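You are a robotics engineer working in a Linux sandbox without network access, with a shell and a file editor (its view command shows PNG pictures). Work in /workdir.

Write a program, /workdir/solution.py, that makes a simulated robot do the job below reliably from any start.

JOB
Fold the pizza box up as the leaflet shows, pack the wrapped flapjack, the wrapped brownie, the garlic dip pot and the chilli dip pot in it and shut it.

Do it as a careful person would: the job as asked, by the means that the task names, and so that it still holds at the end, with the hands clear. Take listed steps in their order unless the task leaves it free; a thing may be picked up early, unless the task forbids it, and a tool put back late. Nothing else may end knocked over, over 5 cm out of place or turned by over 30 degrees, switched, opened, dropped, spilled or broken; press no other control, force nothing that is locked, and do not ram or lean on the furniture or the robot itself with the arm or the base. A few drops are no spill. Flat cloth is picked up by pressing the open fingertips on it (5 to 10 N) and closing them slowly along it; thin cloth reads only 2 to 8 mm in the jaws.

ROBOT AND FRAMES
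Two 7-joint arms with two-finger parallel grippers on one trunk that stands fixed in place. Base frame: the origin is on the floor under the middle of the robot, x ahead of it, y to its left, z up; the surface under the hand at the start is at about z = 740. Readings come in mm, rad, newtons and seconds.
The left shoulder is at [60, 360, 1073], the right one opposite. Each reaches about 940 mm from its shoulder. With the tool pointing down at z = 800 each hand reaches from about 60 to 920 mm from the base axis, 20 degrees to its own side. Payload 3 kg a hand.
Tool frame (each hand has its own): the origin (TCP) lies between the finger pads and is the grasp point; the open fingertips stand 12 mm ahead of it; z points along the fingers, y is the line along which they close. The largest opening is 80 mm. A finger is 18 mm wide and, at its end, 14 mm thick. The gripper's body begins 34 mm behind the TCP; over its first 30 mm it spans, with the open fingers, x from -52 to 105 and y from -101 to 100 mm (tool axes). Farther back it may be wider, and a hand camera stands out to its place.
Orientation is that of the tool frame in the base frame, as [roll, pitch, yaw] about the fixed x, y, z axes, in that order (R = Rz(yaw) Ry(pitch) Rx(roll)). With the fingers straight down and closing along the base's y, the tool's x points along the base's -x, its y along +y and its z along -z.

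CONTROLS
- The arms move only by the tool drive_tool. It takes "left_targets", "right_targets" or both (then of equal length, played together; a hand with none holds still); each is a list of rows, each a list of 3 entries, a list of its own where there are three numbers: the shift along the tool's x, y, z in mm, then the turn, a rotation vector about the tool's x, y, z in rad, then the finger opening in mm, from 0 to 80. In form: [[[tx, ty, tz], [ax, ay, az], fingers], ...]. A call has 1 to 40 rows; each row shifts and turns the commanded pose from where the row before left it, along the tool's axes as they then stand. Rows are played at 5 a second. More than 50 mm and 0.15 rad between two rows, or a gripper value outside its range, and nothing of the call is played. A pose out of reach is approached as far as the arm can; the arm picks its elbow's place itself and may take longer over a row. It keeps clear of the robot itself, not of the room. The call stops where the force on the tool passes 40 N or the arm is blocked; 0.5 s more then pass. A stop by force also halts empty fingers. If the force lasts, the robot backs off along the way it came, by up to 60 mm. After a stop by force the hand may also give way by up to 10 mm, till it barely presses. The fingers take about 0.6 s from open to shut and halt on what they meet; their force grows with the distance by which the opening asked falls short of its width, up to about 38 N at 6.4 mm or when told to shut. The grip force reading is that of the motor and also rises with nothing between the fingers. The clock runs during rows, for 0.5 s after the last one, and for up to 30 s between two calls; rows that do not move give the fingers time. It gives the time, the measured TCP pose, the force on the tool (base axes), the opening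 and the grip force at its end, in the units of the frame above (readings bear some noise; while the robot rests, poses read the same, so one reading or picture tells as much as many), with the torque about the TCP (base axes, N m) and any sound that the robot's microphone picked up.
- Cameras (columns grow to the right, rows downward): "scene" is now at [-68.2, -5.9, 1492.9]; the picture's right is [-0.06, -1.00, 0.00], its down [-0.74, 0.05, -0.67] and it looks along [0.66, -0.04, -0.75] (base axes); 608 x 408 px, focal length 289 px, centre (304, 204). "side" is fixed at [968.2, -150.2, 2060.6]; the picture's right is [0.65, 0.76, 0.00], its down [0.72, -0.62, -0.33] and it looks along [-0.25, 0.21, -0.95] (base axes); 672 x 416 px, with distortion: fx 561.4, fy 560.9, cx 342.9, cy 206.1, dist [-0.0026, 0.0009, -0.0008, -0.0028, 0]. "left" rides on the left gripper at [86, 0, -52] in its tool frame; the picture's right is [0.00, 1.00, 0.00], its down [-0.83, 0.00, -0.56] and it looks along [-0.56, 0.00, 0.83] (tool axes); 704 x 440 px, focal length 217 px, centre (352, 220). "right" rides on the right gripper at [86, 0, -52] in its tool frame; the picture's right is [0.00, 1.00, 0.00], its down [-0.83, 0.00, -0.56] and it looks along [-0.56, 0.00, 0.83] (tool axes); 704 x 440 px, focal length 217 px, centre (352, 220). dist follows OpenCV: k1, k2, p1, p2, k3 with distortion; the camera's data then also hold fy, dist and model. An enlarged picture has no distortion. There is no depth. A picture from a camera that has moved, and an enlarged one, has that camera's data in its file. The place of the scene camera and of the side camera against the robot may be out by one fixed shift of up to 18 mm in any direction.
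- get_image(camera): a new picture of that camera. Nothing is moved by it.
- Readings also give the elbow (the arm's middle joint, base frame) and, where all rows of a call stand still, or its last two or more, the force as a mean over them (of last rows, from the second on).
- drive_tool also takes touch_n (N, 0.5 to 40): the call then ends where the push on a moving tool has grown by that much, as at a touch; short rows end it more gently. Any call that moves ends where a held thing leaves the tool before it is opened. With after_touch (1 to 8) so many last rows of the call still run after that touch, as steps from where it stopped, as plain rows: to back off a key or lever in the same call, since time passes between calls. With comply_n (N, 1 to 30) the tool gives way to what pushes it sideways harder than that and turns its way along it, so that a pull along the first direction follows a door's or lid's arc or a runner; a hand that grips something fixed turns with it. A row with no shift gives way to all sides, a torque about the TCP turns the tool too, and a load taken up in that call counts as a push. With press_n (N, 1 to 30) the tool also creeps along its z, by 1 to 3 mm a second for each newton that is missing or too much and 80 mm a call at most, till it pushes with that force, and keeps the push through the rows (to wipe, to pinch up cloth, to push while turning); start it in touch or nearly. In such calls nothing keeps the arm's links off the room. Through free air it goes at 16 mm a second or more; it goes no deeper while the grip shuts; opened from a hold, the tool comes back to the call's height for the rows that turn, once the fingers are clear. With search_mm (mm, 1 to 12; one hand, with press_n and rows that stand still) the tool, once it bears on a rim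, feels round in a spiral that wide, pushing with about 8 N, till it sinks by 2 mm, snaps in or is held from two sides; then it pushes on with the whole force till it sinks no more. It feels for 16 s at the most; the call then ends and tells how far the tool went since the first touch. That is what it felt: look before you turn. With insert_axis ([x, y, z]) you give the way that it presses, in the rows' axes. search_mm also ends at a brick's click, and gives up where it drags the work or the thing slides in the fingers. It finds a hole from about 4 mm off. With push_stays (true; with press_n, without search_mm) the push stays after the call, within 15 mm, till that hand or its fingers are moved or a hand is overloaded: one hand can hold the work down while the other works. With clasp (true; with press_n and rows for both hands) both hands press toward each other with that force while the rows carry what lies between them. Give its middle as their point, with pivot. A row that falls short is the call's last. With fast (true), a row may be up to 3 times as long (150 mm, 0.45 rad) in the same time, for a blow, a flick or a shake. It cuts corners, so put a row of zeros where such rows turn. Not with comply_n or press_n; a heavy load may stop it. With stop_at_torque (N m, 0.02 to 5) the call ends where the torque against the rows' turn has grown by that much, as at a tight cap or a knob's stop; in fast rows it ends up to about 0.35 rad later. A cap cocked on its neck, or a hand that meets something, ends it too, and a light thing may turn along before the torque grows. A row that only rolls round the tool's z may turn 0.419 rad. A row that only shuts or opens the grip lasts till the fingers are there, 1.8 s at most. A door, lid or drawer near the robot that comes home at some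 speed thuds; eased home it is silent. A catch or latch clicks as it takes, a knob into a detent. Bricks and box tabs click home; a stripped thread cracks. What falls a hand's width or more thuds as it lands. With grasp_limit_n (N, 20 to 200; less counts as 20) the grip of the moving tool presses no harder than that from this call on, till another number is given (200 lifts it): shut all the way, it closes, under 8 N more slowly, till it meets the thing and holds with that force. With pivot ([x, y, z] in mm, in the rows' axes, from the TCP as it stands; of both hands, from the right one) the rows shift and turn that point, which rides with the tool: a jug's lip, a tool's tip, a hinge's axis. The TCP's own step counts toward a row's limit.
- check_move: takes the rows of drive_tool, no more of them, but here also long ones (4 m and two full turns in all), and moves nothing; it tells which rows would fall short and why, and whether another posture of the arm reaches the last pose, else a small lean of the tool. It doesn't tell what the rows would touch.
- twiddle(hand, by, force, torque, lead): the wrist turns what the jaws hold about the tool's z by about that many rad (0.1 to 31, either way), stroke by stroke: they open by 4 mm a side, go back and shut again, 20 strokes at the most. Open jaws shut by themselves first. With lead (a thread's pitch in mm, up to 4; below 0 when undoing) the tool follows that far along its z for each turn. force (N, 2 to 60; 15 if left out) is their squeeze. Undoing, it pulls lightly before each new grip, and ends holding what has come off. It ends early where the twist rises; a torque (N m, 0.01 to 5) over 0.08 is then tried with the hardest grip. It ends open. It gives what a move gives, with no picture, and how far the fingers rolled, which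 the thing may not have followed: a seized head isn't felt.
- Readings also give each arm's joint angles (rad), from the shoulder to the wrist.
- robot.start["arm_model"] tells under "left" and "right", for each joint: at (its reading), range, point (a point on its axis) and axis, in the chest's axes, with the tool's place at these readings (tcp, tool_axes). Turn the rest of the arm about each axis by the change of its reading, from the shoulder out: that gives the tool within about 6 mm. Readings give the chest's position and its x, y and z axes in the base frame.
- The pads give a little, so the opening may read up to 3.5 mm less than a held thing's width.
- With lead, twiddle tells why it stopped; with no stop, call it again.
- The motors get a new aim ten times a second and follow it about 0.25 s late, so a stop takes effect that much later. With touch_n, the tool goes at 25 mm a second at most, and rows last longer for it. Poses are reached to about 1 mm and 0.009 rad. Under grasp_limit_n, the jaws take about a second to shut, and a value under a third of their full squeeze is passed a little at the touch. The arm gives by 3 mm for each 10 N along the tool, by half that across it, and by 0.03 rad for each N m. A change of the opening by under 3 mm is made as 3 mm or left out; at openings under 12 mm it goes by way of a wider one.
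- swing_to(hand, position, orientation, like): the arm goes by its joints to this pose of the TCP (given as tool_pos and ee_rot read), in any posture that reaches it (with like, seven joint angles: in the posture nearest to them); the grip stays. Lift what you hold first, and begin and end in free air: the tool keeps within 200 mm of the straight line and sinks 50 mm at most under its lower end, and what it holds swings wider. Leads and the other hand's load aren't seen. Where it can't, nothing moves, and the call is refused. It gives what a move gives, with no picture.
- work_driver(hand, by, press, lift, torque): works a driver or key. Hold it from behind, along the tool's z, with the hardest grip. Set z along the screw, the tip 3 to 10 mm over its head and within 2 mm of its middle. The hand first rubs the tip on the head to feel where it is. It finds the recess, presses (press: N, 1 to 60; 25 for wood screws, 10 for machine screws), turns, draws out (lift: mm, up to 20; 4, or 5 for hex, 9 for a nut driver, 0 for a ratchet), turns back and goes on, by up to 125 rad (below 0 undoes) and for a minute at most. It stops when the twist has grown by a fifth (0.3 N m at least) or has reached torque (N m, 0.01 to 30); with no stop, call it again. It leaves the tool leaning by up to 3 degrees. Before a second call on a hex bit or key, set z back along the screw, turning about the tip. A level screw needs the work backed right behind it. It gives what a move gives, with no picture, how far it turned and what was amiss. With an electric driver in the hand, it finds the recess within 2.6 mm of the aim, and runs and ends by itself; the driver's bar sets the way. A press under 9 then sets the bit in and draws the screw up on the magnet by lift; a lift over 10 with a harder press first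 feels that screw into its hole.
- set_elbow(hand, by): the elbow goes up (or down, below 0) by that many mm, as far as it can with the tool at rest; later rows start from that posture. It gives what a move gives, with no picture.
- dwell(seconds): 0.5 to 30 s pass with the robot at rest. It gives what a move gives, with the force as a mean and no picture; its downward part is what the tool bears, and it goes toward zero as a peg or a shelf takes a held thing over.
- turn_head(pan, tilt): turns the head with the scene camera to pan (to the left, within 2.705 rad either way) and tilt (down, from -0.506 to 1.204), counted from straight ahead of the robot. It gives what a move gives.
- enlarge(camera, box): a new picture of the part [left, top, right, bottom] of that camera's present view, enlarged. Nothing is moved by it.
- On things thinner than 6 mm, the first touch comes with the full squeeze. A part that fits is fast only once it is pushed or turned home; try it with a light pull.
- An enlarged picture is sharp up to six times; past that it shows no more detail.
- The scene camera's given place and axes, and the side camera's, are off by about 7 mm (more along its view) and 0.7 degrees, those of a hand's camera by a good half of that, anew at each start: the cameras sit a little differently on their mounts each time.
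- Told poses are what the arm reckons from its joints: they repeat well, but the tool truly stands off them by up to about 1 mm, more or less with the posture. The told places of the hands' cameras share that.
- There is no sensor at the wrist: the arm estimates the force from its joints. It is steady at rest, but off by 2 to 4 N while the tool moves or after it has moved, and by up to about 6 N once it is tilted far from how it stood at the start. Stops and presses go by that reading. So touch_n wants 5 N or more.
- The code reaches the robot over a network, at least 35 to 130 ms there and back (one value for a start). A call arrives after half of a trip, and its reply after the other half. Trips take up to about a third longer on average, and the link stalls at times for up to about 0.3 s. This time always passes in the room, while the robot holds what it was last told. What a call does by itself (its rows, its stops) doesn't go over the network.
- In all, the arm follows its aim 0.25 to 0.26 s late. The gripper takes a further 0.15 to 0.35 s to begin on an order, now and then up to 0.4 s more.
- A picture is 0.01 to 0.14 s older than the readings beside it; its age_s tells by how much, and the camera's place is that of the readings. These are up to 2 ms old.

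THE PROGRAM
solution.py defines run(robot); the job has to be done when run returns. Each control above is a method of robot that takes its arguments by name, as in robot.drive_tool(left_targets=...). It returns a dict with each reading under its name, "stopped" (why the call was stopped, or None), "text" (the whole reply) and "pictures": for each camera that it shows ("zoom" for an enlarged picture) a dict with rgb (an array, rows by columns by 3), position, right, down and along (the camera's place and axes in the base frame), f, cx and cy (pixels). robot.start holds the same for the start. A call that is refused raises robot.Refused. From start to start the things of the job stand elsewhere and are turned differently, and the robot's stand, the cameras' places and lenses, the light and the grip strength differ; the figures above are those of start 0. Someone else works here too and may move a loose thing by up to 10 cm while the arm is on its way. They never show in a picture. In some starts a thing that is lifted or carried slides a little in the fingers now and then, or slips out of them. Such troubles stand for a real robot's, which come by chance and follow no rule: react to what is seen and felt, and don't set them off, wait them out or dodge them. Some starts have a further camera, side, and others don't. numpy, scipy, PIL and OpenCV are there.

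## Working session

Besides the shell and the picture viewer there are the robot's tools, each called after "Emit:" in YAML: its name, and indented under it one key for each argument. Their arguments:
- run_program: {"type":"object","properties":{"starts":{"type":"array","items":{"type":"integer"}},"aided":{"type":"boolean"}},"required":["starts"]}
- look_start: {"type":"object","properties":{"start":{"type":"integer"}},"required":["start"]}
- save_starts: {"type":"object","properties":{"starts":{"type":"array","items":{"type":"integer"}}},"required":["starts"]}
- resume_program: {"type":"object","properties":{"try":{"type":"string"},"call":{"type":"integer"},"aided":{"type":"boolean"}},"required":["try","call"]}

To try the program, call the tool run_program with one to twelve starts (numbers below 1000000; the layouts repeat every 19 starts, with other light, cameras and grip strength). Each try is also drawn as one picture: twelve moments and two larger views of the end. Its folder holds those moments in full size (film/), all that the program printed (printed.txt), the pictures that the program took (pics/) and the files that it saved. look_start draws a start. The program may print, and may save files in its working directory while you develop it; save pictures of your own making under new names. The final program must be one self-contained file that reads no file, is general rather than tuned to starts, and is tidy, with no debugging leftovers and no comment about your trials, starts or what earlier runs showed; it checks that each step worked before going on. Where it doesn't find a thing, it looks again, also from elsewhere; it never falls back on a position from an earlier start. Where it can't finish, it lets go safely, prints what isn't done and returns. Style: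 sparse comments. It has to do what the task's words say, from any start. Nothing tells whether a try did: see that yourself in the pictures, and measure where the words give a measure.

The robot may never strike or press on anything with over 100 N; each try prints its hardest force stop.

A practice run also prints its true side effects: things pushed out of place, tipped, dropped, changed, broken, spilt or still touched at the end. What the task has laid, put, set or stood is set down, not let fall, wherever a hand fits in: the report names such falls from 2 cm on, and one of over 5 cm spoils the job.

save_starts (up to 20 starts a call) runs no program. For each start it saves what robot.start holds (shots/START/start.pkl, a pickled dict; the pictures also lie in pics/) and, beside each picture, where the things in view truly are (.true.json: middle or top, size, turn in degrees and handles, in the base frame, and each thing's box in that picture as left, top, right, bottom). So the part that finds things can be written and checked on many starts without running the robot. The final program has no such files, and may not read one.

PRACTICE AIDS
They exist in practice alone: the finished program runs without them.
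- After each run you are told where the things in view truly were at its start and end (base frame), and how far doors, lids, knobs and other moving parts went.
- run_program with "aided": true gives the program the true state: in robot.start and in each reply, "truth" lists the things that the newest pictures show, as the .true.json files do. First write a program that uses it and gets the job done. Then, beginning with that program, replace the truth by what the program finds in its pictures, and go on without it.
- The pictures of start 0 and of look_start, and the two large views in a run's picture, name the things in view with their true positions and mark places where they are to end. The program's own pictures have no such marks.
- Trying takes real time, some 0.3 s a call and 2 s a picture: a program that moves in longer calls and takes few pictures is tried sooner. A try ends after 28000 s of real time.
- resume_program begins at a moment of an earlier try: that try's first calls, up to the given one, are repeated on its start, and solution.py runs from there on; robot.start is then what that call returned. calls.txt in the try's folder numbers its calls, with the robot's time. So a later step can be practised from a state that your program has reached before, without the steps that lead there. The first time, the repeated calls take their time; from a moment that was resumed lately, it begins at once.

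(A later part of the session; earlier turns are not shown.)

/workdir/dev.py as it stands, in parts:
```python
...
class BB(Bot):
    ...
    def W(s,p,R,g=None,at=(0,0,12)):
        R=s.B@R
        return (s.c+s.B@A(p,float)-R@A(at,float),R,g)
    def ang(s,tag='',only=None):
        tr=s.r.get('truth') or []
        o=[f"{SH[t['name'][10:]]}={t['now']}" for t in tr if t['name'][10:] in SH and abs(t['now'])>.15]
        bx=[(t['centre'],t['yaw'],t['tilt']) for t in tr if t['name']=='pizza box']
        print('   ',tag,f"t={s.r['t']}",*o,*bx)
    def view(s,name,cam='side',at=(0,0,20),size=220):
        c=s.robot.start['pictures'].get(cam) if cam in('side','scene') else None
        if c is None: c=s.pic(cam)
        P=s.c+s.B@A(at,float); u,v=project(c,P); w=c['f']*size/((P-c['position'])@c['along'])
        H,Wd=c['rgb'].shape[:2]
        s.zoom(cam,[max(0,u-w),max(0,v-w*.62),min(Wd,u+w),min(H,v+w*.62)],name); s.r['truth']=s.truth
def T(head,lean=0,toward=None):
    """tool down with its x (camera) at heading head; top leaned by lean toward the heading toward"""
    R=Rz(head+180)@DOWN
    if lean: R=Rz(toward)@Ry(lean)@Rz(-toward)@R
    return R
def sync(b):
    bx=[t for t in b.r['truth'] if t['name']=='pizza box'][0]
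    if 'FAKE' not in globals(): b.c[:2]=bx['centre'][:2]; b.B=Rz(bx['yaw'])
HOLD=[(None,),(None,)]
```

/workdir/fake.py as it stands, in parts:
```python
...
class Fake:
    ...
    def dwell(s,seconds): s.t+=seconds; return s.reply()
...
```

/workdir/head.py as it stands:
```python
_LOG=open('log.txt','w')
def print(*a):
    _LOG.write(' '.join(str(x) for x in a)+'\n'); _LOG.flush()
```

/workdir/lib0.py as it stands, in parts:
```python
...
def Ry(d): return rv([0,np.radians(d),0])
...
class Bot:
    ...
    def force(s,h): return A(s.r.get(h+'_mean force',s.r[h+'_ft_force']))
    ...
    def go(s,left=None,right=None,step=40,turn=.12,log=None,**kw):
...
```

```bash
cd /workdir && cat kin.py fake.py mont.py mk.sh L; ls runs; ls shots/13 shots/13/pics; nproc; free -g
```

```text
class Arm:
    def __init__(s,start,h):
        m=start['arm_model'][h]; C=A(start['chest axes']).T; o=A(start['chest position'])
        s.h=h; s.at=A(m['at']); s.lo,s.hi=A(m['range']).T
        s.pt=A(m['point'])@C.T+o; s.ax=A([unit(a) for a in A(m['axis'])@C.T])
        s.p0=C@A(m['tcp'])+o; s.R0=Rot.from_matrix(C@A(m['tool_axes']).T).as_matrix()
        s.K=A([[[0,-a[2],a[1]],[a[2],0,-a[0]],[-a[1],a[0],0]] for a in s.ax]); s.K2=s.K@s.K
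    def fk(s,q):
        R=np.eye(3); t=np.zeros(3); P=np.empty((7,3)); X=np.empty((7,3)); d=q-s.at
        E=np.eye(3)+np.sin(d)[:,None,None]*s.K+(1-np.cos(d))[:,None,None]*s.K2
        for i in range(7):
            P[i]=R@s.pt[i]+t; X[i]=R@s.ax[i]; R=R@E[i]; t=P[i]-R@s.pt[i]
        return R@s.p0+t,R@s.R0,P,X
    def ik(s,p,R,q,n=30):
        q=A(q,float); mid=(s.lo+s.hi)/2; half=(s.hi-s.lo)/2
        for k in range(n):
            p1,R1,P,X=s.fk(q); e=np.r_[(p-p1)/300,rvec(R@R1.T)]
            J=np.vstack([np.cross(X,p1-P).T/300,X.T]); Ji=J.T@np.linalg.inv(J@J.T+1e-4*np.eye(6))
            u=(q-mid)/half; g=-.15*u**5-.05*np.r_[0,0,q[2],0,0,0,0]
            dq=Ji@e+(g-Ji@(J@g))*(k<n-4); q=np.clip(q+dq*min(1,.4/(abs(dq).max()+1e-9)),s.lo,s.hi)
            if k>5 and np.linalg.norm(e)<1e-3: break
        p1,R1,P,X=s.fk(q)
        return q,np.linalg.norm(p-p1)+300*np.linalg.norm(rvec(R@R1.T)),np.minimum(q-s.lo,s.hi-q).min()
"""kinematic dry run of solution.py: reach, joint margins, hand-hand and hand-table clearance"""
import sys,pickle,json,glob,os,copy
exec(open('lib0.py').read()); exec(open('kin.py').read())
from scipy.spatial import cKDTree
def boxpts(lo,hi,d=8):
    ax=[np.linspace(l,h,max(2,int((h-l)/d)+1)) for l,h in zip(lo,hi)]
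    G=np.stack(np.meshgrid(*ax,indexing='ij'),-1); m=np.zeros(G.shape[:3],bool)
    m[[0,-1]]=True;m[:,[0,-1]]=True;m[:,:,[0,-1]]=True
    return G[m]
def cyl(c,a,r,l0,l1,d=10):
    a=unit(a);u=unit(np.cross(a,[.3,.5,.8]));v=np.cross(a,u);o=[]
    for l in np.linspace(l0,l1,int(abs(l1-l0)/d)+2):
        for t in np.linspace(0,6.283,int(6.283*r/d),endpoint=False): o.append(c+a*l+r*(u*np.cos(t)+v*np.sin(t)))
    return A(o)
BODY=np.vstack([boxpts((-20,-101,-44),(20,100,-34)),boxpts((-27,-103,-105),(27,100,-44)),boxpts((-52,-15,-76),(-30,15,-38)),
   boxpts((-14,-15,-14),(14,15,14),5)@Ry(-34).T+A([92,0,-62]),boxpts((30,-6,-92),(85,6,-66)),cyl(A([0,0,0.]),[0,0,1],44,-105,-160)])
def fingers(g):
    o=[]
    for z,th,w in ((12,14,8.7),(6,14.5,9),(0,15.5,9),(-6,17,9),(-13,19,9.5),(-20,22,10),(-27,24,10.5),(-34,26,10.5)):
        for s in(1,-1):
            for y in np.linspace(0,th,4):
                for x in(-w,0,w):o.append([x,s*(g/2+y),z])
    return A(o)
def armpts(arm,q):
    p,R,P,X=arm.fk(q);z=R[:,2];w=P[5];t=p-207*z;e=P[3]
    return [(t+z*l,47) for l in(-55,-25,0,25,50)]+[(w+(t-w)*k,50) for k in(0,.5)]+[(w+X[5]*s*45,48) for s in (1,-1)]+[(w+(e-w)*k,62) for k in np.linspace(.12,1,9)]
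class Fake:
    class Refused(Exception): pass
    def __init__(s,n,quiet=False):
        s.start=pickle.load(open(f'shots/{n}/start.pkl','rb'));T={}
        for f in glob.glob(f'shots/{n}/pics/*.true.json'):
            for t in json.load(open(f))['things']: T[t['name']]=t
        s.start['truth']=list(T.values()); s.t=0; s.n=0; s.quiet=quiet; s.issues=[]
        s.arm={h:Arm(s.start,h) for h in('left','right')}; s.q={h:A(s.start[h+'_joint angles']) for h in s.arm}
        s.cmd={h:s.arm[h].fk(s.q[h])[:2] for h in s.arm}; s.g={h:80 for h in s.arm}
    def reply(s,**k):
        r={'stopped':None,'text':'','t':round(s.t,1),'pictures':{},'truth':[dict(t,now=50) if 'now' in t else t for t in s.start['truth']]}
        for h in s.arm:
            p,R=s.cmd[h]; r[h+'_tool_pos']=p.tolist(); r[h+'_ee_rot']=Rot.from_matrix(R).as_euler('xyz').tolist(); r[h+'_ft_force']=[0,0,0]; r[h+'_opening']=s.g[h]; r[h+'_joint angles']=s.q[h].tolist(); r[h+'_finger_force']=0
        r.update(k); return r
    def clear(s):
        H={};S={}
        for h in s.arm:
            p,R=s.cmd[h]; H[h]=np.vstack([BODY,fingers(s.g[h])])@R.T+p; S[h]=armpts(s.arm[h],s.q[h])
        K={h:cKDTree(H[h]) for h in H}
        hh=K['left'].query(H['right'],distance_upper_bound=150)[0].min()
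        ha=min(K[a].query(c)[0]-r for a,b in(('left','right'),('right','left')) for c,r in S[b])
        aa=min(np.linalg.norm(c-d)-r-u for c,r in S['left'] for d,u in S['right'])
        tb=min(min(H[h][:len(BODY),2].min(),min(c[2]-r for c,r in S[h])) for h in H)-740
        return A([min(hh,150),ha,aa,tb])
    def drive_tool(s,left_targets=None,right_targets=None,**kw):
        rows={h:v for h,v in(('left',left_targets),('right',right_targets)) if v}; n=len(list(rows.values())[0]); s.n+=1
        assert 1<=n<=40
        we={h:0 for h in rows};wm={h:(9,0) for h in rows};c=np.full(4,999.)
        for i in range(n):
            for h in rows:
                d,a,g=rows[h][i]; p,R=s.cmd[h]; assert np.linalg.norm(d)<=50 and np.linalg.norm(a)<=(.419 if abs(a[0])+abs(a[1])+np.linalg.norm(d)<1e-9 else .15) and 0<=g<=80
                s.cmd[h]=(p+R@A(d),R@rv(a)); s.g[h]=g
                s.q[h],e,m=s.arm[h].ik(*s.cmd[h],s.q[h],12); we[h]=max(we[h],e); q=s.q[h]
                wm[h]=min(wm[h],(m,1+np.argmin(np.minimum(q-s.arm[h].lo,s.arm[h].hi-q))))
            if i%2==0 or i==n-1: c=np.minimum(c,s.clear())
        s.t+=n*.2+.6
        bad=max(we.values())>2 or c[0]<15 or c[1]<10 or c[2]<5 or c[3]<4 or min(m[0] for m in wm.values())<.08
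        f=sys._getframe(1); ls=[]
        while f and f.f_code.co_filename=='solution.py': ls.append(f'{f.f_code.co_name}:{f.f_lineno}'); f=f.f_back
        msg=f"{'!!' if bad else '  '} call {s.n} {'<'.join(ls[1:4])} "+' '.join(f"{h[0]}: err {we[h]:.0f} j{wm[h][1]} {wm[h][0]:.2f}" for h in rows)+f' hh,ha,aa,table {c.round(0)}'
        if bad: s.issues.append(msg)
        if (bad and s.quiet<2) or not s.quiet: sys.stdout.write(msg+'\n')
        return s.reply()
    def dwell(s,seconds): s.t+=seconds; return s.reply()
    def turn_head(s,**k): return s.reply()
    def get_image(s,camera): return s.reply(pictures={camera:s.start['pictures'][camera]})
    def enlarge(s,camera,box): return s.reply(pictures={'zoom':s.start['pictures'][camera]})
if __name__=='__main__':
    src=open('solution.py').read(); os.makedirs('/tmp/fk',exist_ok=True)
    for n in sys.argv[1].split(','):
        os.chdir('/workdir'); f=Fake(int(n),quiet=len(sys.argv)<3); os.chdir('/tmp/fk'); G={'FAKE':True}; exec(compile(src,'solution.py','exec'),G); G['run'](f); print(n,'time',round(f.t),'calls',f.n)
import sys,glob,os
from PIL import Image
d=sorted(glob.glob('runs/*'))[-1] if not os.path.isdir(sys.argv[1]) else sys.argv.pop(1)
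fs=[f for a in sys.argv[1:] for f in sorted(glob.glob(f'{d}/{a}.png'))]
n=len(fs);c=1 if n==1 else 2 if n<=4 else 3 if n<=9 else 4
w=int(os.environ.get('W',640 if c<3 else 520 if c==3 else 440));h=int(w*.62)
M=Image.new('RGB',(w*c,h*((n+c-1)//c)))
from PIL import ImageDraw
for k,f in enumerate(fs):
    i=Image.open(f).resize((w,h),Image.LANCZOS);ImageDraw.Draw(i).text((4,4),os.path.basename(f)[:-4],fill=(255,255,0));M.paste(i,((k%c)*w,(k//c)*h))
M.save('v/a.png');print(d,n)
#!/bin/bash
cat "$@" > solution.py
#!/bin/bash
d=$(ls -d runs/* | tail -1); cut -c1-${1:-190} $d/log.txt
002_start2
003_start2
004_start16
005_start16
006_start16
007_start16
008_start16
009_start16
010_start16
011_start16
012_start16
013_start16
014_start16
015_start13
016_start13
017_start13
shots/13:
pics
start.pkl

shots/13/pics:
000_left.json
000_left.png
000_left.true.json
000_right.json
000_right.png
000_right.true.json
000_scene.json
000_scene.png
000_scene.true.json
000_side.json
000_side.png
000_side.true.json
2
               total        used        free      shared  buff/cache   available
Mem:               3           0           3           0           0           3
Swap:              0           0           0
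```

View /workdir/start0/pics/000_scene.png

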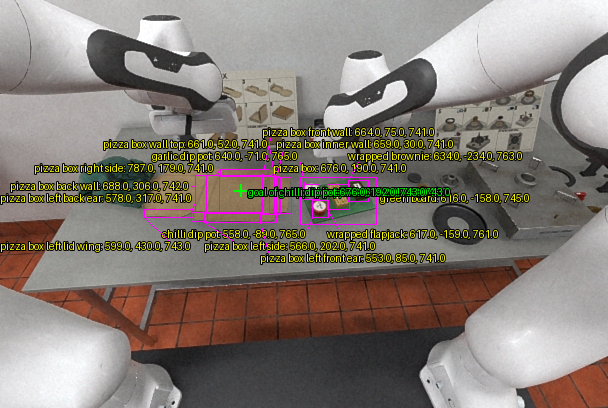

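```bash
cd /workdir && ls v pics runs/017_start13 runs/017_start13/*/ | head -80; cat runs/017_start13/log.txt | cut -c1-200; python3 -c "
import json
for t in json.load(open('shots/13/pics/000_side.true.json'))['things']: print(t)
"; python3 -c "import mujoco" 
```

```text
pics:

runs/017_start13:
calls.txt
film
film.png
log.txt
pics
printed.txt
solution.py
v0.png

runs/017_start13/film/:
00_0s.png
01_0s.png
02_0s.png
03_7s.png
04_7s.png
05_7s.png
06_7s.png
07_7s.png
08_7s.png
09_10s.png
10_10s.png
11_10s.png

runs/017_start13/pics/:
000_left.json
000_left.png
000_right.json
000_right.png
000_scene.json
000_scene.png
000_side.json
000_side.png
001_zoom.json
001_zoom.png

v:
a.png
leaf.png
m0.png
m18.png
m9.png
rect.png
s0.png
s18.png
s9.png
[2.6] over l [95.7 -0.4 18.2] err[ 0.3 -0.3  0.1] F[0.1 1.8 1. ] o80.0  
[4.8] press l [95.9 -0.3 13.9] err[ 0.3 -0.1  9.8] F[-8.4  3.3 24. ] o80.0  
     t=4.8 ([570.0, 190.0, 741.0], 60.0, 0)
[6.8] sq l [94.5 -1.8 13.7] err[3.  1.7 9.4] F[ 0.2  6.3 17.3] o69.1  
    7.8 t=6.8 ([570.0, 189.0, 741.0], 59.0, 0)
[8.3] th 1.7 g 66.5 l [92.9 -1.8 15.9] err[2.7 1.1 7.9] F[ 1.   5.9 16.8] o68.8  
    5.8 t=8.3 Rs=6.3 ([570.0, 188.0, 741.0], 59.0, 0)
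[9.9] th 5.3 g 65.6 l [90.3 -1.8 18.2] err[2.1 0.  7.3] F[-1.6  3.9 15.7] o65.7  
    0.0 t=9.9 ([570.0, 188.0, 741.0], 59.0, 0)
{'name': 'pizza box', 'centre': [570.0, 191.0, 741.0], 'size': [183.0, 193.0, 3.0], 'yaw': 60.0, 'tilt': 0, 'foot_top_z': [740.0, 743.0], 'box': [329, 163, 398, 223]}
{'name': 'wrapped flapjack', 'centre': [517.0, -102.0, 761.0], 'size': [100.0, 42.0, 22.0], 'yaw': -93.0, 'tilt': 0, 'foot_top_z': [750.0, 772.0], 'box': [392, 265, 426, 306]}
{'name': 'pizza box inside', 'top': [569.0, 191.0, 743.0], 'size': [156.0, 156.0], 'yaw': 60.0}
{'name': 'wrapped brownie', 'centre': [594.0, -107.0, 763.0], 'size': [75.0, 46.0, 26.0], 'yaw': -93.0, 'tilt': 0, 'foot_top_z': [750.0, 776.0], 'box': [418, 254, 449, 287]}
{'name': 'garlic dip pot', 'centre': [439.0, -56.0, 765.0], 'size': [53.0, 53.0, 30.0], 'yaw': -93.0, 'tilt': 0, 'foot_top_z': [750.0, 780.0], 'box': [364, 275, 385, 296]}
{'name': 'chilli dip pot', 'centre': [434.0, -140.0, 765.0], 'size': [53.0, 53.0, 30.0], 'yaw': -93.0, 'tilt': 0, 'foot_top_z': [750.0, 780.0], 'box': [381, 303, 402, 325]}
{'name': 'small flame crown', 'centre': [515.0, -360.0, 757.0], 'size': [46.0, 46.0, 34.0], 'yaw': -90.0, 'tilt': 0, 'foot_top_z': [740.0, 774.0], 'box': [460, 364, 483, 385]}
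{'name': 'burner cap', 'centre': [595.0, -360.0, 748.0], 'size': [50.0, 50.0, 17.0], 'yaw': -90.0, 'tilt': 0, 'foot_top_z': [740.0, 757.0]}
{'name': 'pizza box back wall', 'centre': [470.0, 249.0, 741.0], 'moves': 'turns', 'axis': [0.5, 0.86, 0.0], 'pivot': [487.0, 239.0, 741.0], 'now': 0.0, 'shut_open': [90.0, 0.0], 'box': [316, 165, 331, 223]}
{'name': 'pizza box left side', 'centre': [514.0, 95.0, 741.0], 'moves': 'turns', 'axis': [-0.86, 0.5, 0.0], 'pivot': [524.0, 112.0, 741.0], 'now': 0.0, 'shut_open': [90.0, 0.0], 'box': [331, 220, 399, 236]}
{'name': 'green board', 'centre': [516.0, -102.0, 745.0], 'size': [160.0, 225.0, 10.0], 'yaw': -93.0, 'tilt': 0, 'foot_top_z': [740.0, 750.0], 'box': [357, 241, 453, 335]}
{'name': 'pizza box left back ear', 'centre': [415.0, 153.0, 741.0], 'handles': [[405.0, 168.0, 741.0]], 'moves': 'turns', 'axis': [0.5, 0.86, 0.0], 'pivot': [433.0, 141.0, 741.0], 'now': 0.0, 'shut_open': [90.0, 0.0], 'box': [316, 224, 332, 235]}
{'name': 'pizza box right side', 'centre': [626.0, 287.0, 741.0], 'moves': 'turns', 'axis': [0.86, -0.5, 0.0], 'pivot': [617.0, 270.0, 741.0], 'now': 0.0, 'shut_open': [90.0, 0.0], 'box': [330, 151, 392, 165]}
{'name': 'burner head', 'centre': [550.0, -470.0, 765.0], 'size': [104.0, 104.0, 50.0], 'yaw': -90.0, 'tilt': 0, 'foot_top_z': [740.0, 790.0], 'box': [490, 390, 536, 417]}
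{'name': 'pizza box right back ear', 'centre': [527.0, 345.0, 741.0], 'handles': [[511.0, 349.0, 741.0]], 'moves': 'turns', 'axis': [0.5, 0.86, 0.0], 'pivot': [546.0, 334.0, 741.0], 'now': 0.0, 'shut_open': [90.0, 0.0]}
{'name': 'pizza box front wall', 'centre': [671.0, 132.0, 741.0], 'moves': 'turns', 'axis': [-0.5, -0.86, 0.0], 'pivot': [654.0, 142.0, 741.0], 'now': -0.0, 'shut_open': [90.0, 0.0], 'box': [393, 162, 412, 220]}
```

```bash
cd /workdir && cat > e2.py <<'EOF'
def run(robot):
    b=BB(robot); W=b.W
    Rh=T(180,20,180)
    R0=T(22,3.5,-68); g=80; at=(-8.5,40,12)
    Y=0
    b.go(left=[W((136,Y,100),R0,g,at=at),W((136,Y,10),R0,g,at=at)],log='over')
    b.go(right=[W((-60,0,150),Rh,0),W((-10,0,6),Rh,0,at=(9,0,12))])
    b.go(right=HOLD*4,press_n=25,push_stays=True,log='hold')
    b.go(left=[W((135,Y,-.7),R0,g,at=at)],step=3,log='down')
    for x in (130,128,126):
        b.go(left=[W((x,Y,-.7),R0,g,at=at)]+HOLD,log='push %g'%x);b.ang(b.force('right'))
    for x,z,a in ((126,3,0),(125.5,6,4),(125,9,10),(124,12,17),(122,15,22),(115,17,22),(107,19,22)):
        b.go(left=[W((x,Y,z),Ry(a)@R0,g,at=at)]+HOLD,step=2,turn=.04,log='lift %g'%x);b.ang(b.force('right'))
        if z>8 and max(t.get('now',0) for t in b.r['truth'])<5: return
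    b.view('v1')
    b.go(left=[W((120,Y,45),Ry(22)@R0,g,at=at),W((140,Y,55),Ry(22)@R0,g,at=at)]+HOLD,step=8,log='back');b.ang('back')
    R1=T(0,20,0); at=(-8.5,0,12)
    b.go(left=[W((145,Y,55),R1,0,at=at),W((145,Y,16),R1,0,at=at)]+HOLD,step=15,log='back');b.ang('back')
    for x,z in ((100,22),(92,28),(87,28),(82,28),(77,26)):
        b.go(left=[W((x+15,Y,z),R1,0,at=at),W((x,Y,z),R1,0,at=at)]+HOLD,step=6,log='over %g'%x);b.ang(b.force('right'))
        b.go(left=[W((x+25,Y,z),R1,0,at=at)]+HOLD,step=8,log='back');b.ang('back')
    b.r=robot.dwell(seconds=10);b.ang()
    b.view('v3'); b.ang()
EOF
./mk.sh head.py lib0.py dev.py e2.py; python3 fake.py 13
```

```text
13 time 62 calls 26
```

Emit:
run_program:
  starts: [13]
  aided: true

```text
start 13: the program ran to its end; ended at 20 s after 10 calls; force stops 0; side effects: pizza box is still touched; picture: runs/018_start13/film.png
truly, at the start (base frame, mm): pizza box middle [570.0, 191.0, 741.0], turned 60.0 degrees; wrapped flapjack middle [517.0, -102.0, 761.0], turned -93.0 degrees; pizza box inside top [569.0, 191.0, 743.0], turned 60.0 degrees; wrapped brownie middle [594.0, -107.0, 763.0], turned -93.0 degrees; garlic dip pot middle [439.0, -56.0, 765.0], turned -93.0 degrees; chilli dip pot middle [434.0, -140.0, 765.0], turned -93.0 degrees; small flame crown middle [515.0, -360.0, 757.0], turned -90.0 degrees; burner cap middle [595.0, -360.0, 748.0], turned -90.0 degrees; pizza box back wall middle [470.0, 249.0, 741.0], turned to 0.0 degrees (shut 90.0, open 0.0); pizza box left side middle [514.0, 95.0, 741.0], turned to 0.0 degrees (shut 90.0, open 0.0); green board middle [516.0, -102.0, 745.0], turned -93.0 degrees; pizza box left back ear middle [415.0, 153.0, 741.0], turned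 to 0.0 degrees (shut 90.0, open 0.0); pizza box right side middle [626.0, 287.0, 741.0], turned to 0.0 degrees (shut 90.0, open 0.0); burner head middle [550.0, -470.0, 765.0], turned -90.0 degrees; pizza box right back ear middle [527.0, 345.0, 741.0], turned to 0.0 degrees (shut 90.0, open 0.0); pizza box front wall middle [671.0, 132.0, 741.0], turned to -0.0 degrees (shut 90.0, open 0.0)
truly, at the end (base frame, mm): pizza box middle [574.0, 196.0, 741.0], turned 60.0 degrees; wrapped flapjack middle [517.0, -102.0, 761.0], turned -93.0 degrees; pizza box inside top [573.0, 197.0, 743.0], turned 60.0 degrees; wrapped brownie middle [594.0, -107.0, 763.0], turned -93.0 degrees; garlic dip pot middle [439.0, -56.0, 765.0], turned -93.0 degrees; chilli dip pot middle [434.0, -140.0, 765.0], turned -93.0 degrees; pizza box right side middle [630.0, 292.0, 741.0], turned to 0.0 degrees (shut 90.0, open 0.0); pizza box right back ear middle [530.0, 350.0, 742.0], turned to 0.0 degrees (shut 90.0, open 0.0); pizza box left side middle [518.0, 100.0, 742.0], turned to 0.0 degrees (shut 90.0, open 0.0); pizza box back wall middle [474.0, 254.0, 741.0], turned to 0.0 degrees (shut 90.0, open 0.0); pizza box front wall middle [675.0, 137.0, 742.0], turned to 0.0 degrees (shut 90.0, open 0.0); pizza box wall top middle [695.0, 126.0, 742.0], turned to -0.0 degrees (shut 90.0, open 0.0); pizza box left back ear middle [419.0, 158.0, 742.0], turned to 0.0 degrees (shut 90.0, open 0.0); pizza box left front ear middle [620.0, 41.0, 742.0], turned to 0.0 degrees (shut 90.0, open 0.0); pizza box right front ear middle [732.0, 232.0, 742.0], turned to 0.0 degrees (shut 90.0, open 0.0); pizza box inner wall middle [714.0, 114.0, 742.0], turned to -0.0 degrees (shut 90.0, open 0.0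)
truly, parts that move: pizza box back wall turns from 90 (shut) to 0 (open) degrees: 0 at the start, 0 to 0 on the way, 0 at the end; pizza box left side turns from 90 (shut) to 0 (open) degrees: 0 at the start, 0 to 0 on the way, 0 at the end; pizza box left back ear turns from 90 (shut) to 0 (open) degrees: 0 at the start, 0 to 0 on the way, 0 at the end; pizza box right side turns from 90 (shut) to 0 (open) degrees: 0 at the start, 0 to 0 on the way, 0 at the end; pizza box right back ear turns from 90 (shut) to 0 (open) degrees: 0 at the start, 0 to 0 on the way, 0 at the end; pizza box front wall turns from 90 (shut) to 0 (open) degrees: -0 at the start, -0 to -0 on the way, 0 at the end; pizza box right front ear turns from 90 (shut) to 0 (open) degrees: 0 at the start, 0 to 0 on the way, 0 at the end; pizza box right lid wing turns from 90 (shut) to 0 (open) degrees: 0 at the start, 0 to 0 on the way, 0 at the end
```

```bash
cd /workdir && ./L; python3 mont.py 'v*'
```

```text
[4.2] over l [129.2  39.   25. ] err[ 0.4 -0.3  0.6] F[-0.5  0.   0.4] o80.0  
[10.1] hold r [ 0.6 -0.4 17.1] err[ 3.4  5.2 -3.3] F[-5.  -4.2 17.8] o0.0  
[11.5] down l [128.4  39.4  16.9] err[0.2 0.1 3.2] F[-4.4  3.1  6. ] o79.7  
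[12.7] push 130 l [125.6  39.1  17.3] err[1.5 1.8 3.6] F[-0.4  6.2  5.7] o80.0  
    [-7.5 -6.9 24.2] t=12.7 ([574.0, 195.0, 741.0], 60.0, 0)
[13.8] push 128 l [123.4  38.6  17.2] err[1.9 1.5 3.5] F[1.4 6.  5.2] o80.0  
    [-7.5 -6.8 24.3] t=13.8 ([574.0, 195.0, 741.0], 60.0, 0)
[15.0] push 126 l [121.2  38.9  17.4] err[1.5 1.4 3.7] F[2.4 6.2 5.2] o80.0  
    [-7.4 -6.7 24.3] t=15.0 ([574.0, 195.0, 741.0], 60.0, 0)
[16.4] lift 126 l [118.8  39.5  18.5] err[-0.2 -0.4  1.1] F[0.  2.7 1.4] o80.0  
    [-7.1 -6.2 24.1] t=16.4 ([574.0, 195.0, 741.0], 60.0, 0)
[18.6] lift 125.5 l [119.6  39.4  21. ] err[ 0.1 -0.1  0.1] F[-0.6  1.   1. ] o80.0  
    [-6.7 -5.7 23.9] t=18.6 ([574.0, 196.0, 741.0], 60.0, 0)
[20.1] lift 125 l [120.6  39.1  24.9] err[ 0.2 -0.4  0.5] F[-1.1  0.1 -0.2] o80.0  
    [-6.3 -5.5 23.8] t=20.1 ([574.0, 196.0, 741.0], 60.0, 0)Traceback (most recent call last):
    fh = fp.fileno()
         ^^^^^^^^^
AttributeError: '_idat' object has no attribute 'fileno'

During handling of the above exception, another exception occurred:

Traceback (most recent call last):
  File "/workdir/mont.py", line 11, in <module>
    M.save('v/a.png');print(d,n)
    ~~~~~~^^^^^^^^^^^
ValueError: cannot write empty image
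```

```bash
cd /workdir && python3 - <<'EOF'
s=open('e2.py').read()
s=s.replace("b.go(right=HOLD*4,press_n=25,push_stays=True,log='hold')","b.go(right=HOLD*4,press_n=25,push_stays=True,insert_axis=(Rh.T@[0,0,-1]).tolist(),log='hold'); b.ang(); sync(b)\n    b.go(left=[W((137,Y,8),R0,g,at=at)])")
open('e2.py','w').write(s)
EOF
./mk.sh head.py lib0.py dev.py e2.py; python3 fake.py 13
```

```text
13 time 63 calls 27
```

Emit:
run_program:
  starts: [13]
  aided: true

```text
start 13: the program ran to its end; ended at 23 s after 12 calls; force stops 0; side effects: pizza box is still touched; picture: runs/019_start13/film.png
truly, at the start (base frame, mm): pizza box middle [570.0, 191.0, 741.0], turned 60.0 degrees; wrapped flapjack middle [517.0, -102.0, 761.0], turned -93.0 degrees; pizza box inside top [569.0, 191.0, 743.0], turned 60.0 degrees; wrapped brownie middle [594.0, -107.0, 763.0], turned -93.0 degrees; garlic dip pot middle [439.0, -56.0, 765.0], turned -93.0 degrees; chilli dip pot middle [434.0, -140.0, 765.0], turned -93.0 degrees; small flame crown middle [515.0, -360.0, 757.0], turned -90.0 degrees; burner cap middle [595.0, -360.0, 748.0], turned -90.0 degrees; pizza box back wall middle [470.0, 249.0, 741.0], turned to 0.0 degrees (shut 90.0, open 0.0); pizza box left side middle [514.0, 95.0, 741.0], turned to 0.0 degrees (shut 90.0, open 0.0); green board middle [516.0, -102.0, 745.0], turned -93.0 degrees; pizza box left back ear middle [415.0, 153.0, 741.0], turned to 0.0 degrees (shut 90.0, open 0.0); pizza box right side middle [626.0, 287.0, 741.0], turned to 0.0 degrees (shut 90.0, open 0.0); burner head middle [550.0, -470.0, 765.0], turned -90.0 degrees; pizza box right back ear middle [527.0, 345.0, 741.0], turned to 0.0 degrees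 (shut 90.0, open 0.0); pizza box front wall middle [671.0, 132.0, 741.0], turned to -0.0 degrees (shut 90.0, open 0.0)
truly, at the end (base frame, mm): pizza box middle [571.0, 191.0, 741.0], turned 60.0 degrees; wrapped flapjack middle [517.0, -102.0, 761.0], turned -93.0 degrees; pizza box inside top [569.0, 192.0, 743.0], turned 60.0 degrees; wrapped brownie middle [594.0, -107.0, 763.0], turned -93.0 degrees; garlic dip pot middle [439.0, -56.0, 765.0], turned -93.0 degrees; chilli dip pot middle [434.0, -140.0, 765.0], turned -93.0 degrees; pizza box right side middle [627.0, 287.0, 742.0], turned to 0.0 degrees (shut 90.0, open 0.0); pizza box right back ear middle [527.0, 345.0, 742.0], turned to 0.0 degrees (shut 90.0, open 0.0); pizza box left side middle [515.0, 95.0, 742.0], turned to 0.0 degrees (shut 90.0, open 0.0); pizza box back wall middle [471.0, 250.0, 741.0], turned to 0.0 degrees (shut 90.0, open 0.0); pizza box front wall middle [671.0, 132.0, 742.0], turned to 0.0 degrees (shut 90.0, open 0.0); pizza box wall top middle [691.0, 121.0, 742.0], turned to -0.0 degrees (shut 90.0, open 0.0); pizza box left back ear middle [415.0, 154.0, 742.0], turned to 0.0 degrees (shut 90.0, open 0.0); pizza box left front ear middle [616.0, 36.0, 742.0], turned to 0.0 degrees (shut 90.0, open 0.0); pizza box right front ear middle [728.0, 228.0, 742.0], turned to 0.0 degrees (shut 90.0, open 0.0); pizza box inner wall middle [710.0, 110.0, 742.0], turned to -0.0 degrees (shut 90.0, open 0.0)
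truly, parts that move: pizza box back wall turns from 90 (shut) to 0 (open) degrees: 0 at the start, 0 to 0 on the way, 0 at the end; pizza box left side turns from 90 (shut) to 0 (open) degrees: 0 at the start, 0 to 0 on the way, 0 at the end; pizza box left back ear turns from 90 (shut) to 0 (open) degrees: 0 at the start, 0 to 0 on the way, 0 at the end; pizza box right side turns from 90 (shut) to 0 (open) degrees: 0 at the start, 0 to 10.6 on the way, 0 at the end; pizza box right back ear turns from 90 (shut) to 0 (open) degrees: 0 at the start, 0 to 0 on the way, 0 at the end; pizza box front wall turns from 90 (shut) to 0 (open) degrees: -0 at the start, -0 to -0 on the way, 0 at the end; pizza box right front ear turns from 90 (shut) to 0 (open) degrees: 0 at the start, 0 to 0 on the way, 0 at the end; pizza box right lid wing turns from 90 (shut) to 0 (open) degrees: 0 at the start, 0 to 0 on the way, 0 at the end
```

```bash
cd /workdir && ./L; python3 mont.py 'v*' 2>/dev/null
```

```text
[4.2] over l [129.2  39.   25. ] err[ 0.4 -0.3  0.6] F[-0.5  0.   0.4] o80.0  
[10.1] hold r [-5.2  0.4 17.1] err[-0.1  0.6 -3.3] F[-5.3 -3.3 20.2] o0.0  
     t=10.1 ([571.0, 191.0, 741.0], 60.0, 0)
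[12.8] down l [127.7  39.3  15.1] err[-0.1 -0.5  1.4] F[-1.6  2.7  4.1] o79.7  
[14.0] push 130 l [124.   39.3  15. ] err[0.6 0.5 1.3] F[0.5 5.5 4. ] o80.0  
    [-5.9 -4.  24.8] t=14.0 ([571.0, 191.0, 741.0], 60.0, 0)
[15.2] push 128 l [123.5  39.2  15. ] err[1.4 1.9 1.3] F[3.4 7.2 2.4] o80.0  
    [-5.9 -4.1 24.9] t=15.2 ([571.0, 191.0, 741.0], 60.0, 0)
[16.4] push 126 l [123.   38.9  15.1] err[2.4 3.  1.4] F[ 5.9 11.1  2.1] o80.0  
    [-6.1 -4.4 25.1] t=16.4 ([571.0, 191.0, 741.0], 60.0, 0)
[17.8] lift 126 l [123.   39.   17.5] err[2.3 3.  0.1] F[ 5.5  8.4 -0.4] o80.0  
    [-6.1 -4.3 25.2] t=17.8 Rs=3.8 ([571.0, 191.0, 741.0], 60.0, 0)
[19.2] lift 125.5 l [123.6  39.   20.9] err[2.4 3.1 0. ] F[ 4.6  9.8 -3.6] o80.0  
    [-6.1 -4.2 25.2] t=19.2 Rs=7.2 ([571.0, 191.0, 741.0], 60.0, 0)
[20.7] lift 125 l [124.8  39.   23.4] err[ 2.4  3.2 -1. ] F[ 5.1  9.7 -3.5] o80.0  
    [-6.4 -4.8 25.3] t=20.7 Rs=10.6 ([571.0, 191.0, 741.0], 60.0, 0)
[22.5] lift 124 l [121.   39.4  28. ] err[-0.2 -0.7  0.2] F[-0.3  1.4  0.3] o80.0  
    [-5.9 -4.2 24.9] t=22.5 ([571.0, 191.0, 741.0], 60.0, 0)
```

```bash
cd /workdir && cat > e2.py <<'EOF'
def part(b,n): 
    v=[t['now'] for t in b.r['truth'] if t['name']=='pizza box '+n]; return v[0] if v else 0
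def run(robot):
    b=BB(robot); W=b.W
    Rh=T(180,20,180); g=80; at=(-8.5,40,12)
    Y=-72
    R0=T(10)
    b.go(left=[W((138,Y,100),R0,g,at=at),W((138,Y,10),R0,g,at=at)],log='over')
    b.go(right=[W((-60,Y,150),Rh,0),W((-10,Y,6),Rh,0,at=(9,0,12))])
    b.go(right=HOLD*4,press_n=28,push_stays=True,insert_axis=(Rh.T@[0,0,-1]).tolist(),log='hold'); b.ang(); sync(b)
    for r,top,roll in ((32.5,22,0),(32.5,35,0),(31,35,0),(31,35,15)):
        b.go(left=[W((137,Y,20),R0,g,at=at),W((137,Y,8),R0,g,at=at)])
        b.go(left=[W((135,Y,-1),R0,g,at=at),W((131,Y,-1),R0,g,at=at),W((91.5+r,Y,-1),R0,g,at=at)],step=3,log='push')
        b.go(left=[W((91.5+r*np.cos(a),Y,1+r*np.sin(a)),Ry(roll*a/np.radians(top))@R0,g,at=at) for a in np.radians(np.linspace(4,top,6))],log='lift');b.ang(b.force('right'))
        b.go(left=[W((140,Y,20),R0,g,at=at)]+HOLD,step=8,log='back');b.ang('back');sync(b)
        if part(b,'right side')>8: break
    b.view('v1')
    a=part(b,'right side')
    if a<3 and 'FAKE' not in globals(): return
    R1=T(0,np.clip(a,5,20),0); at=(-8.5,0,12)
    b.go(left=[W((145,Y,55),R1,0,at=at),W((145,Y,18*np.sin(np.radians(min(a,20)))),R1,0,at=at)]+HOLD,step=15,log='back');b.ang('back')
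    b.go(left=[W((126,Y,18*np.sin(np.radians(min(a,20)))),R1,0,at=at)]+HOLD,step=5,log='in');b.ang('in')
    R1=T(0,20,0)
    for x,z in ((115,12),(100,22),(92,28),(87,28),(82,28),(77,26)):
        b.go(left=[W((x+8,Y,z-3),R1,0,at=at),W((x,Y,z),R1,0,at=at)]+HOLD,step=6,log='over %g'%x);b.ang(b.force('right'))
        b.go(left=[W((x+20,Y,z-3),R1,0,at=at)]+HOLD,step=8,log='back');b.ang('back')
    b.r=robot.dwell(seconds=10);b.ang()
    b.view('v3'); b.ang()
EOF
./mk.sh head.py lib0.py dev.py e2.py; python3 fake.py 13
```

```text
13 time 53 calls 21
```

Emit:
run_program:
  starts: [13]
  aided: true

```text
start 13: the program ran to its end; ended at 39 s after 20 calls; force stops 0; side effects: pizza box is still touched; picture: runs/020_start13/film.png
truly, at the start (base frame, mm): pizza box middle [570.0, 191.0, 741.0], turned 60.0 degrees; wrapped flapjack middle [517.0, -102.0, 761.0], turned -93.0 degrees; pizza box inside top [569.0, 191.0, 743.0], turned 60.0 degrees; wrapped brownie middle [594.0, -107.0, 763.0], turned -93.0 degrees; garlic dip pot middle [439.0, -56.0, 765.0], turned -93.0 degrees; chilli dip pot middle [434.0, -140.0, 765.0], turned -93.0 degrees; small flame crown middle [515.0, -360.0, 757.0], turned -90.0 degrees; burner cap middle [595.0, -360.0, 748.0], turned -90.0 degrees; pizza box back wall middle [470.0, 249.0, 741.0], turned to 0.0 degrees (shut 90.0, open 0.0); pizza box left side middle [514.0, 95.0, 741.0], turned to 0.0 degrees (shut 90.0, open 0.0); green board middle [516.0, -102.0, 745.0], turned -93.0 degrees; pizza box left back ear middle [415.0, 153.0, 741.0], turned to 0.0 degrees (shut 90.0, open 0.0); pizza box right side middle [626.0, 287.0, 741.0], turned to 0.0 degrees (shut 90.0, open 0.0); burner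 head middle [550.0, -470.0, 765.0], turned -90.0 degrees; pizza box right back ear middle [527.0, 345.0, 741.0], turned to 0.0 degrees (shut 90.0, open 0.0); pizza box front wall middle [671.0, 132.0, 741.0], turned to -0.0 degrees (shut 90.0, open 0.0)
truly, at the end (base frame, mm): pizza box middle [572.0, 192.0, 741.0], turned 60.0 degrees; wrapped flapjack middle [517.0, -102.0, 761.0], turned -93.0 degrees; pizza box inside top [570.0, 193.0, 743.0], turned 60.0 degrees; wrapped brownie middle [594.0, -107.0, 763.0], turned -93.0 degrees; garlic dip pot middle [439.0, -56.0, 765.0], turned -93.0 degrees; chilli dip pot middle [434.0, -140.0, 765.0], turned -93.0 degrees; pizza box front wall middle [672.0, 133.0, 742.0], turned to 0.0 degrees (shut 90.0, open 0.0); pizza box right side middle [628.0, 288.0, 741.0], turned to -0.0 degrees (shut 90.0, open 0.0); pizza box wall top middle [692.0, 122.0, 742.0], turned to -0.0 degrees (shut 90.0, open 0.0); pizza box inner wall middle [711.0, 110.0, 742.0], turned to -0.0 degrees (shut 90.0, open 0.0); pizza box right front ear middle [729.0, 229.0, 742.0], turned to 0.0 degrees (shut 90.0, open 0.0); pizza box left front ear middle [617.0, 37.0, 742.0], turned to 0.0 degrees (shut 90.0, open 0.0); pizza box left side middle [516.0, 96.0, 742.0], turned to 0.0 degrees (shut 90.0, open 0.0); pizza box right back ear middle [528.0, 346.0, 742.0], turned to 0.0 degrees (shut 90.0, open 0.0); pizza box back wall middle [471.0, 250.0, 741.0], turned to 0.0 degrees (shut 90.0, open 0.0); pizza box left back ear middle [416.0, 154.0, 742.0], turned to 0.0 degrees (shut 90.0, open 0.0)
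truly, parts that move: pizza box back wall turns from 90 (shut) to 0 (open) degrees: 0 at the start, 0 to 0 on the way, 0 at the end; pizza box left side turns from 90 (shut) to 0 (open) degrees: 0 at the start, 0 to 0 on the way, 0 at the end; pizza box left back ear turns from 90 (shut) to 0 (open) degrees: 0 at the start, 0 to 0 on the way, 0 at the end; pizza box right side turns from 90 (shut) to 0 (open) degrees: 0 at the start, 0 to 0 on the way, -0 at the end; pizza box right back ear turns from 90 (shut) to 0 (open) degrees: 0 at the start, 0 to 0 on the way, 0 at the end; pizza box front wall turns from 90 (shut) to 0 (open) degrees: -0 at the start, -0 to -0 on the way, 0 at the end; pizza box right front ear turns from 90 (shut) to 0 (open) degrees: 0 at the start, 0 to 0 on the way, 0 at the end; pizza box wall top turns from 90 (shut) to 0 (open) degrees: 0 at the start, 0 to 0 on the way, -0 at the end
```

```bash
cd /workdir && ./L; python3 mont.py 'v*' 2>/dev/null
```

```text
[4.6] over l [138.8 -31.4  23.2] err[-0.1 -0.7  1.2] F[-1.9  1.7  0.7] o80.0  
[10.9] hold r [ -5.3 -73.3  17.1] err[ 1.3 -0.3 -3.3] F[-6.4 -3.  21.9] o0.0  
     t=10.9 ([571.0, 192.0, 741.0], 60.0, 0)
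[15.0] push l [127.9 -31.9  15.2] err[1.9 1.7 4.2] F[2.3 6.8 7. ] o80.0  
[16.8] lift l [122.8 -31.4  25.8] err[ 0.1 -0.3  0.6] F[-0.4  0.7 -0.3] o80.0  
    [-7.2 -3.7 28. ] t=16.8 ([571.0, 192.0, 741.0], 60.0, 0)
[18.4] back l [140.7 -31.9  32.9] err[ 0.3 -1.   0.9] F[ 0.3  1.2 -0.1] o80.0  
    back t=18.4 ([572.0, 192.0, 741.0], 60.0, 0)
[21.8] push l [128.2 -32.1  15.1] err[2.2 1.9 4.1] F[3.3 7.  5.4] o80.0  
[23.6] lift l [119.  -31.9  33.2] err[ 0.4 -0.9  1.6] F[ 1.4  1.6 -1.4] o80.0  
    [-7.4 -3.8 28.1] t=23.6 ([572.0, 192.0, 741.0], 60.0, 0)
[25.1] back l [140.6 -32.3  32.6] err[ 0.6 -1.3  0.6] F[-1.4 -0.1 -1.6] o80.0  
    back t=25.1 ([572.0, 192.0, 741.0], 60.0, 0)
[28.5] push l [125.7 -32.4  15.3] err[2.  0.9 4.3] F[1.5 8.1 7.7] o80.0  
[30.3] lift l [117.2 -32.   31.8] err[ 0.2 -1.4  1. ] F[ 0.   1.1 -1.3] o80.0  
    [-7.2 -3.7 28.2] t=30.3 ([572.0, 192.0, 741.0], 60.0, 0)
[31.9] back l [140.4 -31.9  32.8] err[ 0.1 -1.3  0.8] F[-0.   1.6  1.3] o80.0  
    back t=31.9 ([572.0, 192.0, 741.0], 60.0, 0)
[35.2] push l [124.8 -32.5  15.4] err[1.6 0.  4.4] F[0.7 5.5 5.8] o80.0  
[37.2] lift l [119.6 -32.   31.5] err[-0.1 -1.9  1.5] F[-0.3  1.5  1.7] o80.0  
    [-6.8 -3.1 27.8] t=37.2 ([572.0, 192.0, 741.0], 60.0, 0)
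[38.9] back l [140.2 -32.6  33.7] err[ 0.6 -1.8  1.7] F[-0.6  0.8  0.2] o80.0  
    back t=38.9 ([572.0, 192.0, 741.0], 60.0, 0)
runs/020_start13 1
```

```bash
cd /workdir && sed -i 's/g=80; at=(-8.5,40,12)/g=80; at=(-8.5,-40,12)/; s/R0=T(10)/R0=T(-10)/' e2.py && ./mk.sh head.py lib0.py dev.py e2.py; python3 fake.py 13
```

```text
13 time 54 calls 21
```

Emit:
run_program:
  starts: [13]
  aided: true

```text
start 13: the program ran to its end; ended at 62 s after 28 calls; force stops 0; side effects: pizza box is still touched; picture: runs/021_start13/film.png
truly, at the start (base frame, mm): pizza box middle [570.0, 191.0, 741.0], turned 60.0 degrees; wrapped flapjack middle [517.0, -102.0, 761.0], turned -93.0 degrees; pizza box inside top [569.0, 191.0, 743.0], turned 60.0 degrees; wrapped brownie middle [594.0, -107.0, 763.0], turned -93.0 degrees; garlic dip pot middle [439.0, -56.0, 765.0], turned -93.0 degrees; chilli dip pot middle [434.0, -140.0, 765.0], turned -93.0 degrees; small flame crown middle [515.0, -360.0, 757.0], turned -90.0 degrees; burner cap middle [595.0, -360.0, 748.0], turned -90.0 degrees; pizza box back wall middle [470.0, 249.0, 741.0], turned to 0.0 degrees (shut 90.0, open 0.0); pizza box left side middle [514.0, 95.0, 741.0], turned to 0.0 degrees (shut 90.0, open 0.0); green board middle [516.0, -102.0, 745.0], turned -93.0 degrees; pizza box left back ear middle [415.0, 153.0, 741.0], turned to 0.0 degrees (shut 90.0, open 0.0); pizza box right side middle [626.0, 287.0, 741.0], turned to 0.0 degrees (shut 90.0, open 0.0); burner head middle [550.0, -470.0, 765.0], turned -90.0 degrees; pizza box right back ear middle [527.0, 345.0, 741.0], turned to 0.0 degrees (shut 90.0, open 0.0); pizza box front wall middle [671.0, 132.0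, 741.0], turned to -0.0 degrees (shut 90.0, open 0.0)
truly, at the end (base frame, mm): pizza box middle [572.0, 192.0, 741.0], turned 60.0 degrees; wrapped flapjack middle [517.0, -102.0, 761.0], turned -93.0 degrees; pizza box inside top [571.0, 193.0, 743.0], turned 60.0 degrees; wrapped brownie middle [594.0, -107.0, 763.0], turned -93.0 degrees; garlic dip pot middle [439.0, -56.0, 765.0], turned -93.0 degrees; chilli dip pot middle [434.0, -140.0, 765.0], turned -93.0 degrees; pizza box front wall middle [673.0, 134.0, 741.0], turned to 0.0 degrees (shut 90.0, open 0.0); pizza box right front ear middle [729.0, 228.0, 746.0], turned to 0.0 degrees (shut 90.0, open 0.0); pizza box wall top middle [693.0, 122.0, 742.0], turned to -0.0 degrees (shut 90.0, open 0.0); pizza box right side middle [628.0, 288.0, 746.0], turned to 13.0 degrees (shut 90.0, open 0.0); pizza box inner wall middle [712.0, 111.0, 742.0], turned to -0.0 degrees (shut 90.0, open 0.0); pizza box left front ear middle [618.0, 37.0, 742.0], turned to 0.0 degrees (shut 90.0, open 0.0); pizza box left side middle [516.0, 96.0, 742.0], turned to 0.0 degrees (shut 90.0, open 0.0); pizza box back wall middle [472.0, 250.0, 741.0], turned to 0.0 degrees (shut 90.0, open 0.0); pizza box right back ear middle [528.0, 345.0, 746.0], turned to 0.0 degrees (shut 90.0, open 0.0); pizza box left back ear middle [417.0, 154.0, 742.0], turned to 0.0 degrees (shut 90.0, open 0.0)
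truly, parts that move: pizza box back wall turns from 90 (shut) to 0 (open) degrees: 0 at the start, 0 to 0 on the way, 0 at the end; pizza box left side turns from 90 (shut) to 0 (open) degrees: 0 at the start, 0 to 0 on the way, 0 at the end; pizza box left back ear turns from 90 (shut) to 0 (open) degrees: 0 at the start, 0 to 0 on the way, 0 at the end; pizza box right side turns from 90 (shut) to 0 (open) degrees: 0 at the start, 0 to 36.2 on the way, 13 at the end; pizza box right back ear turns from 90 (shut) to 0 (open) degrees: 0 at the start, 0 to 0 on the way, 0 at the end; pizza box front wall turns from 90 (shut) to 0 (open) degrees: -0 at the start, -0 to -0 on the way, 0 at the end; pizza box right front ear turns from 90 (shut) to 0 (open) degrees: 0 at the start, 0 to 0 on the way, 0 at the end; pizza box wall top turns from 90 (shut) to 0 (open) degrees: 0 at the start, 0 to 0 on the way, -0 at the end
```

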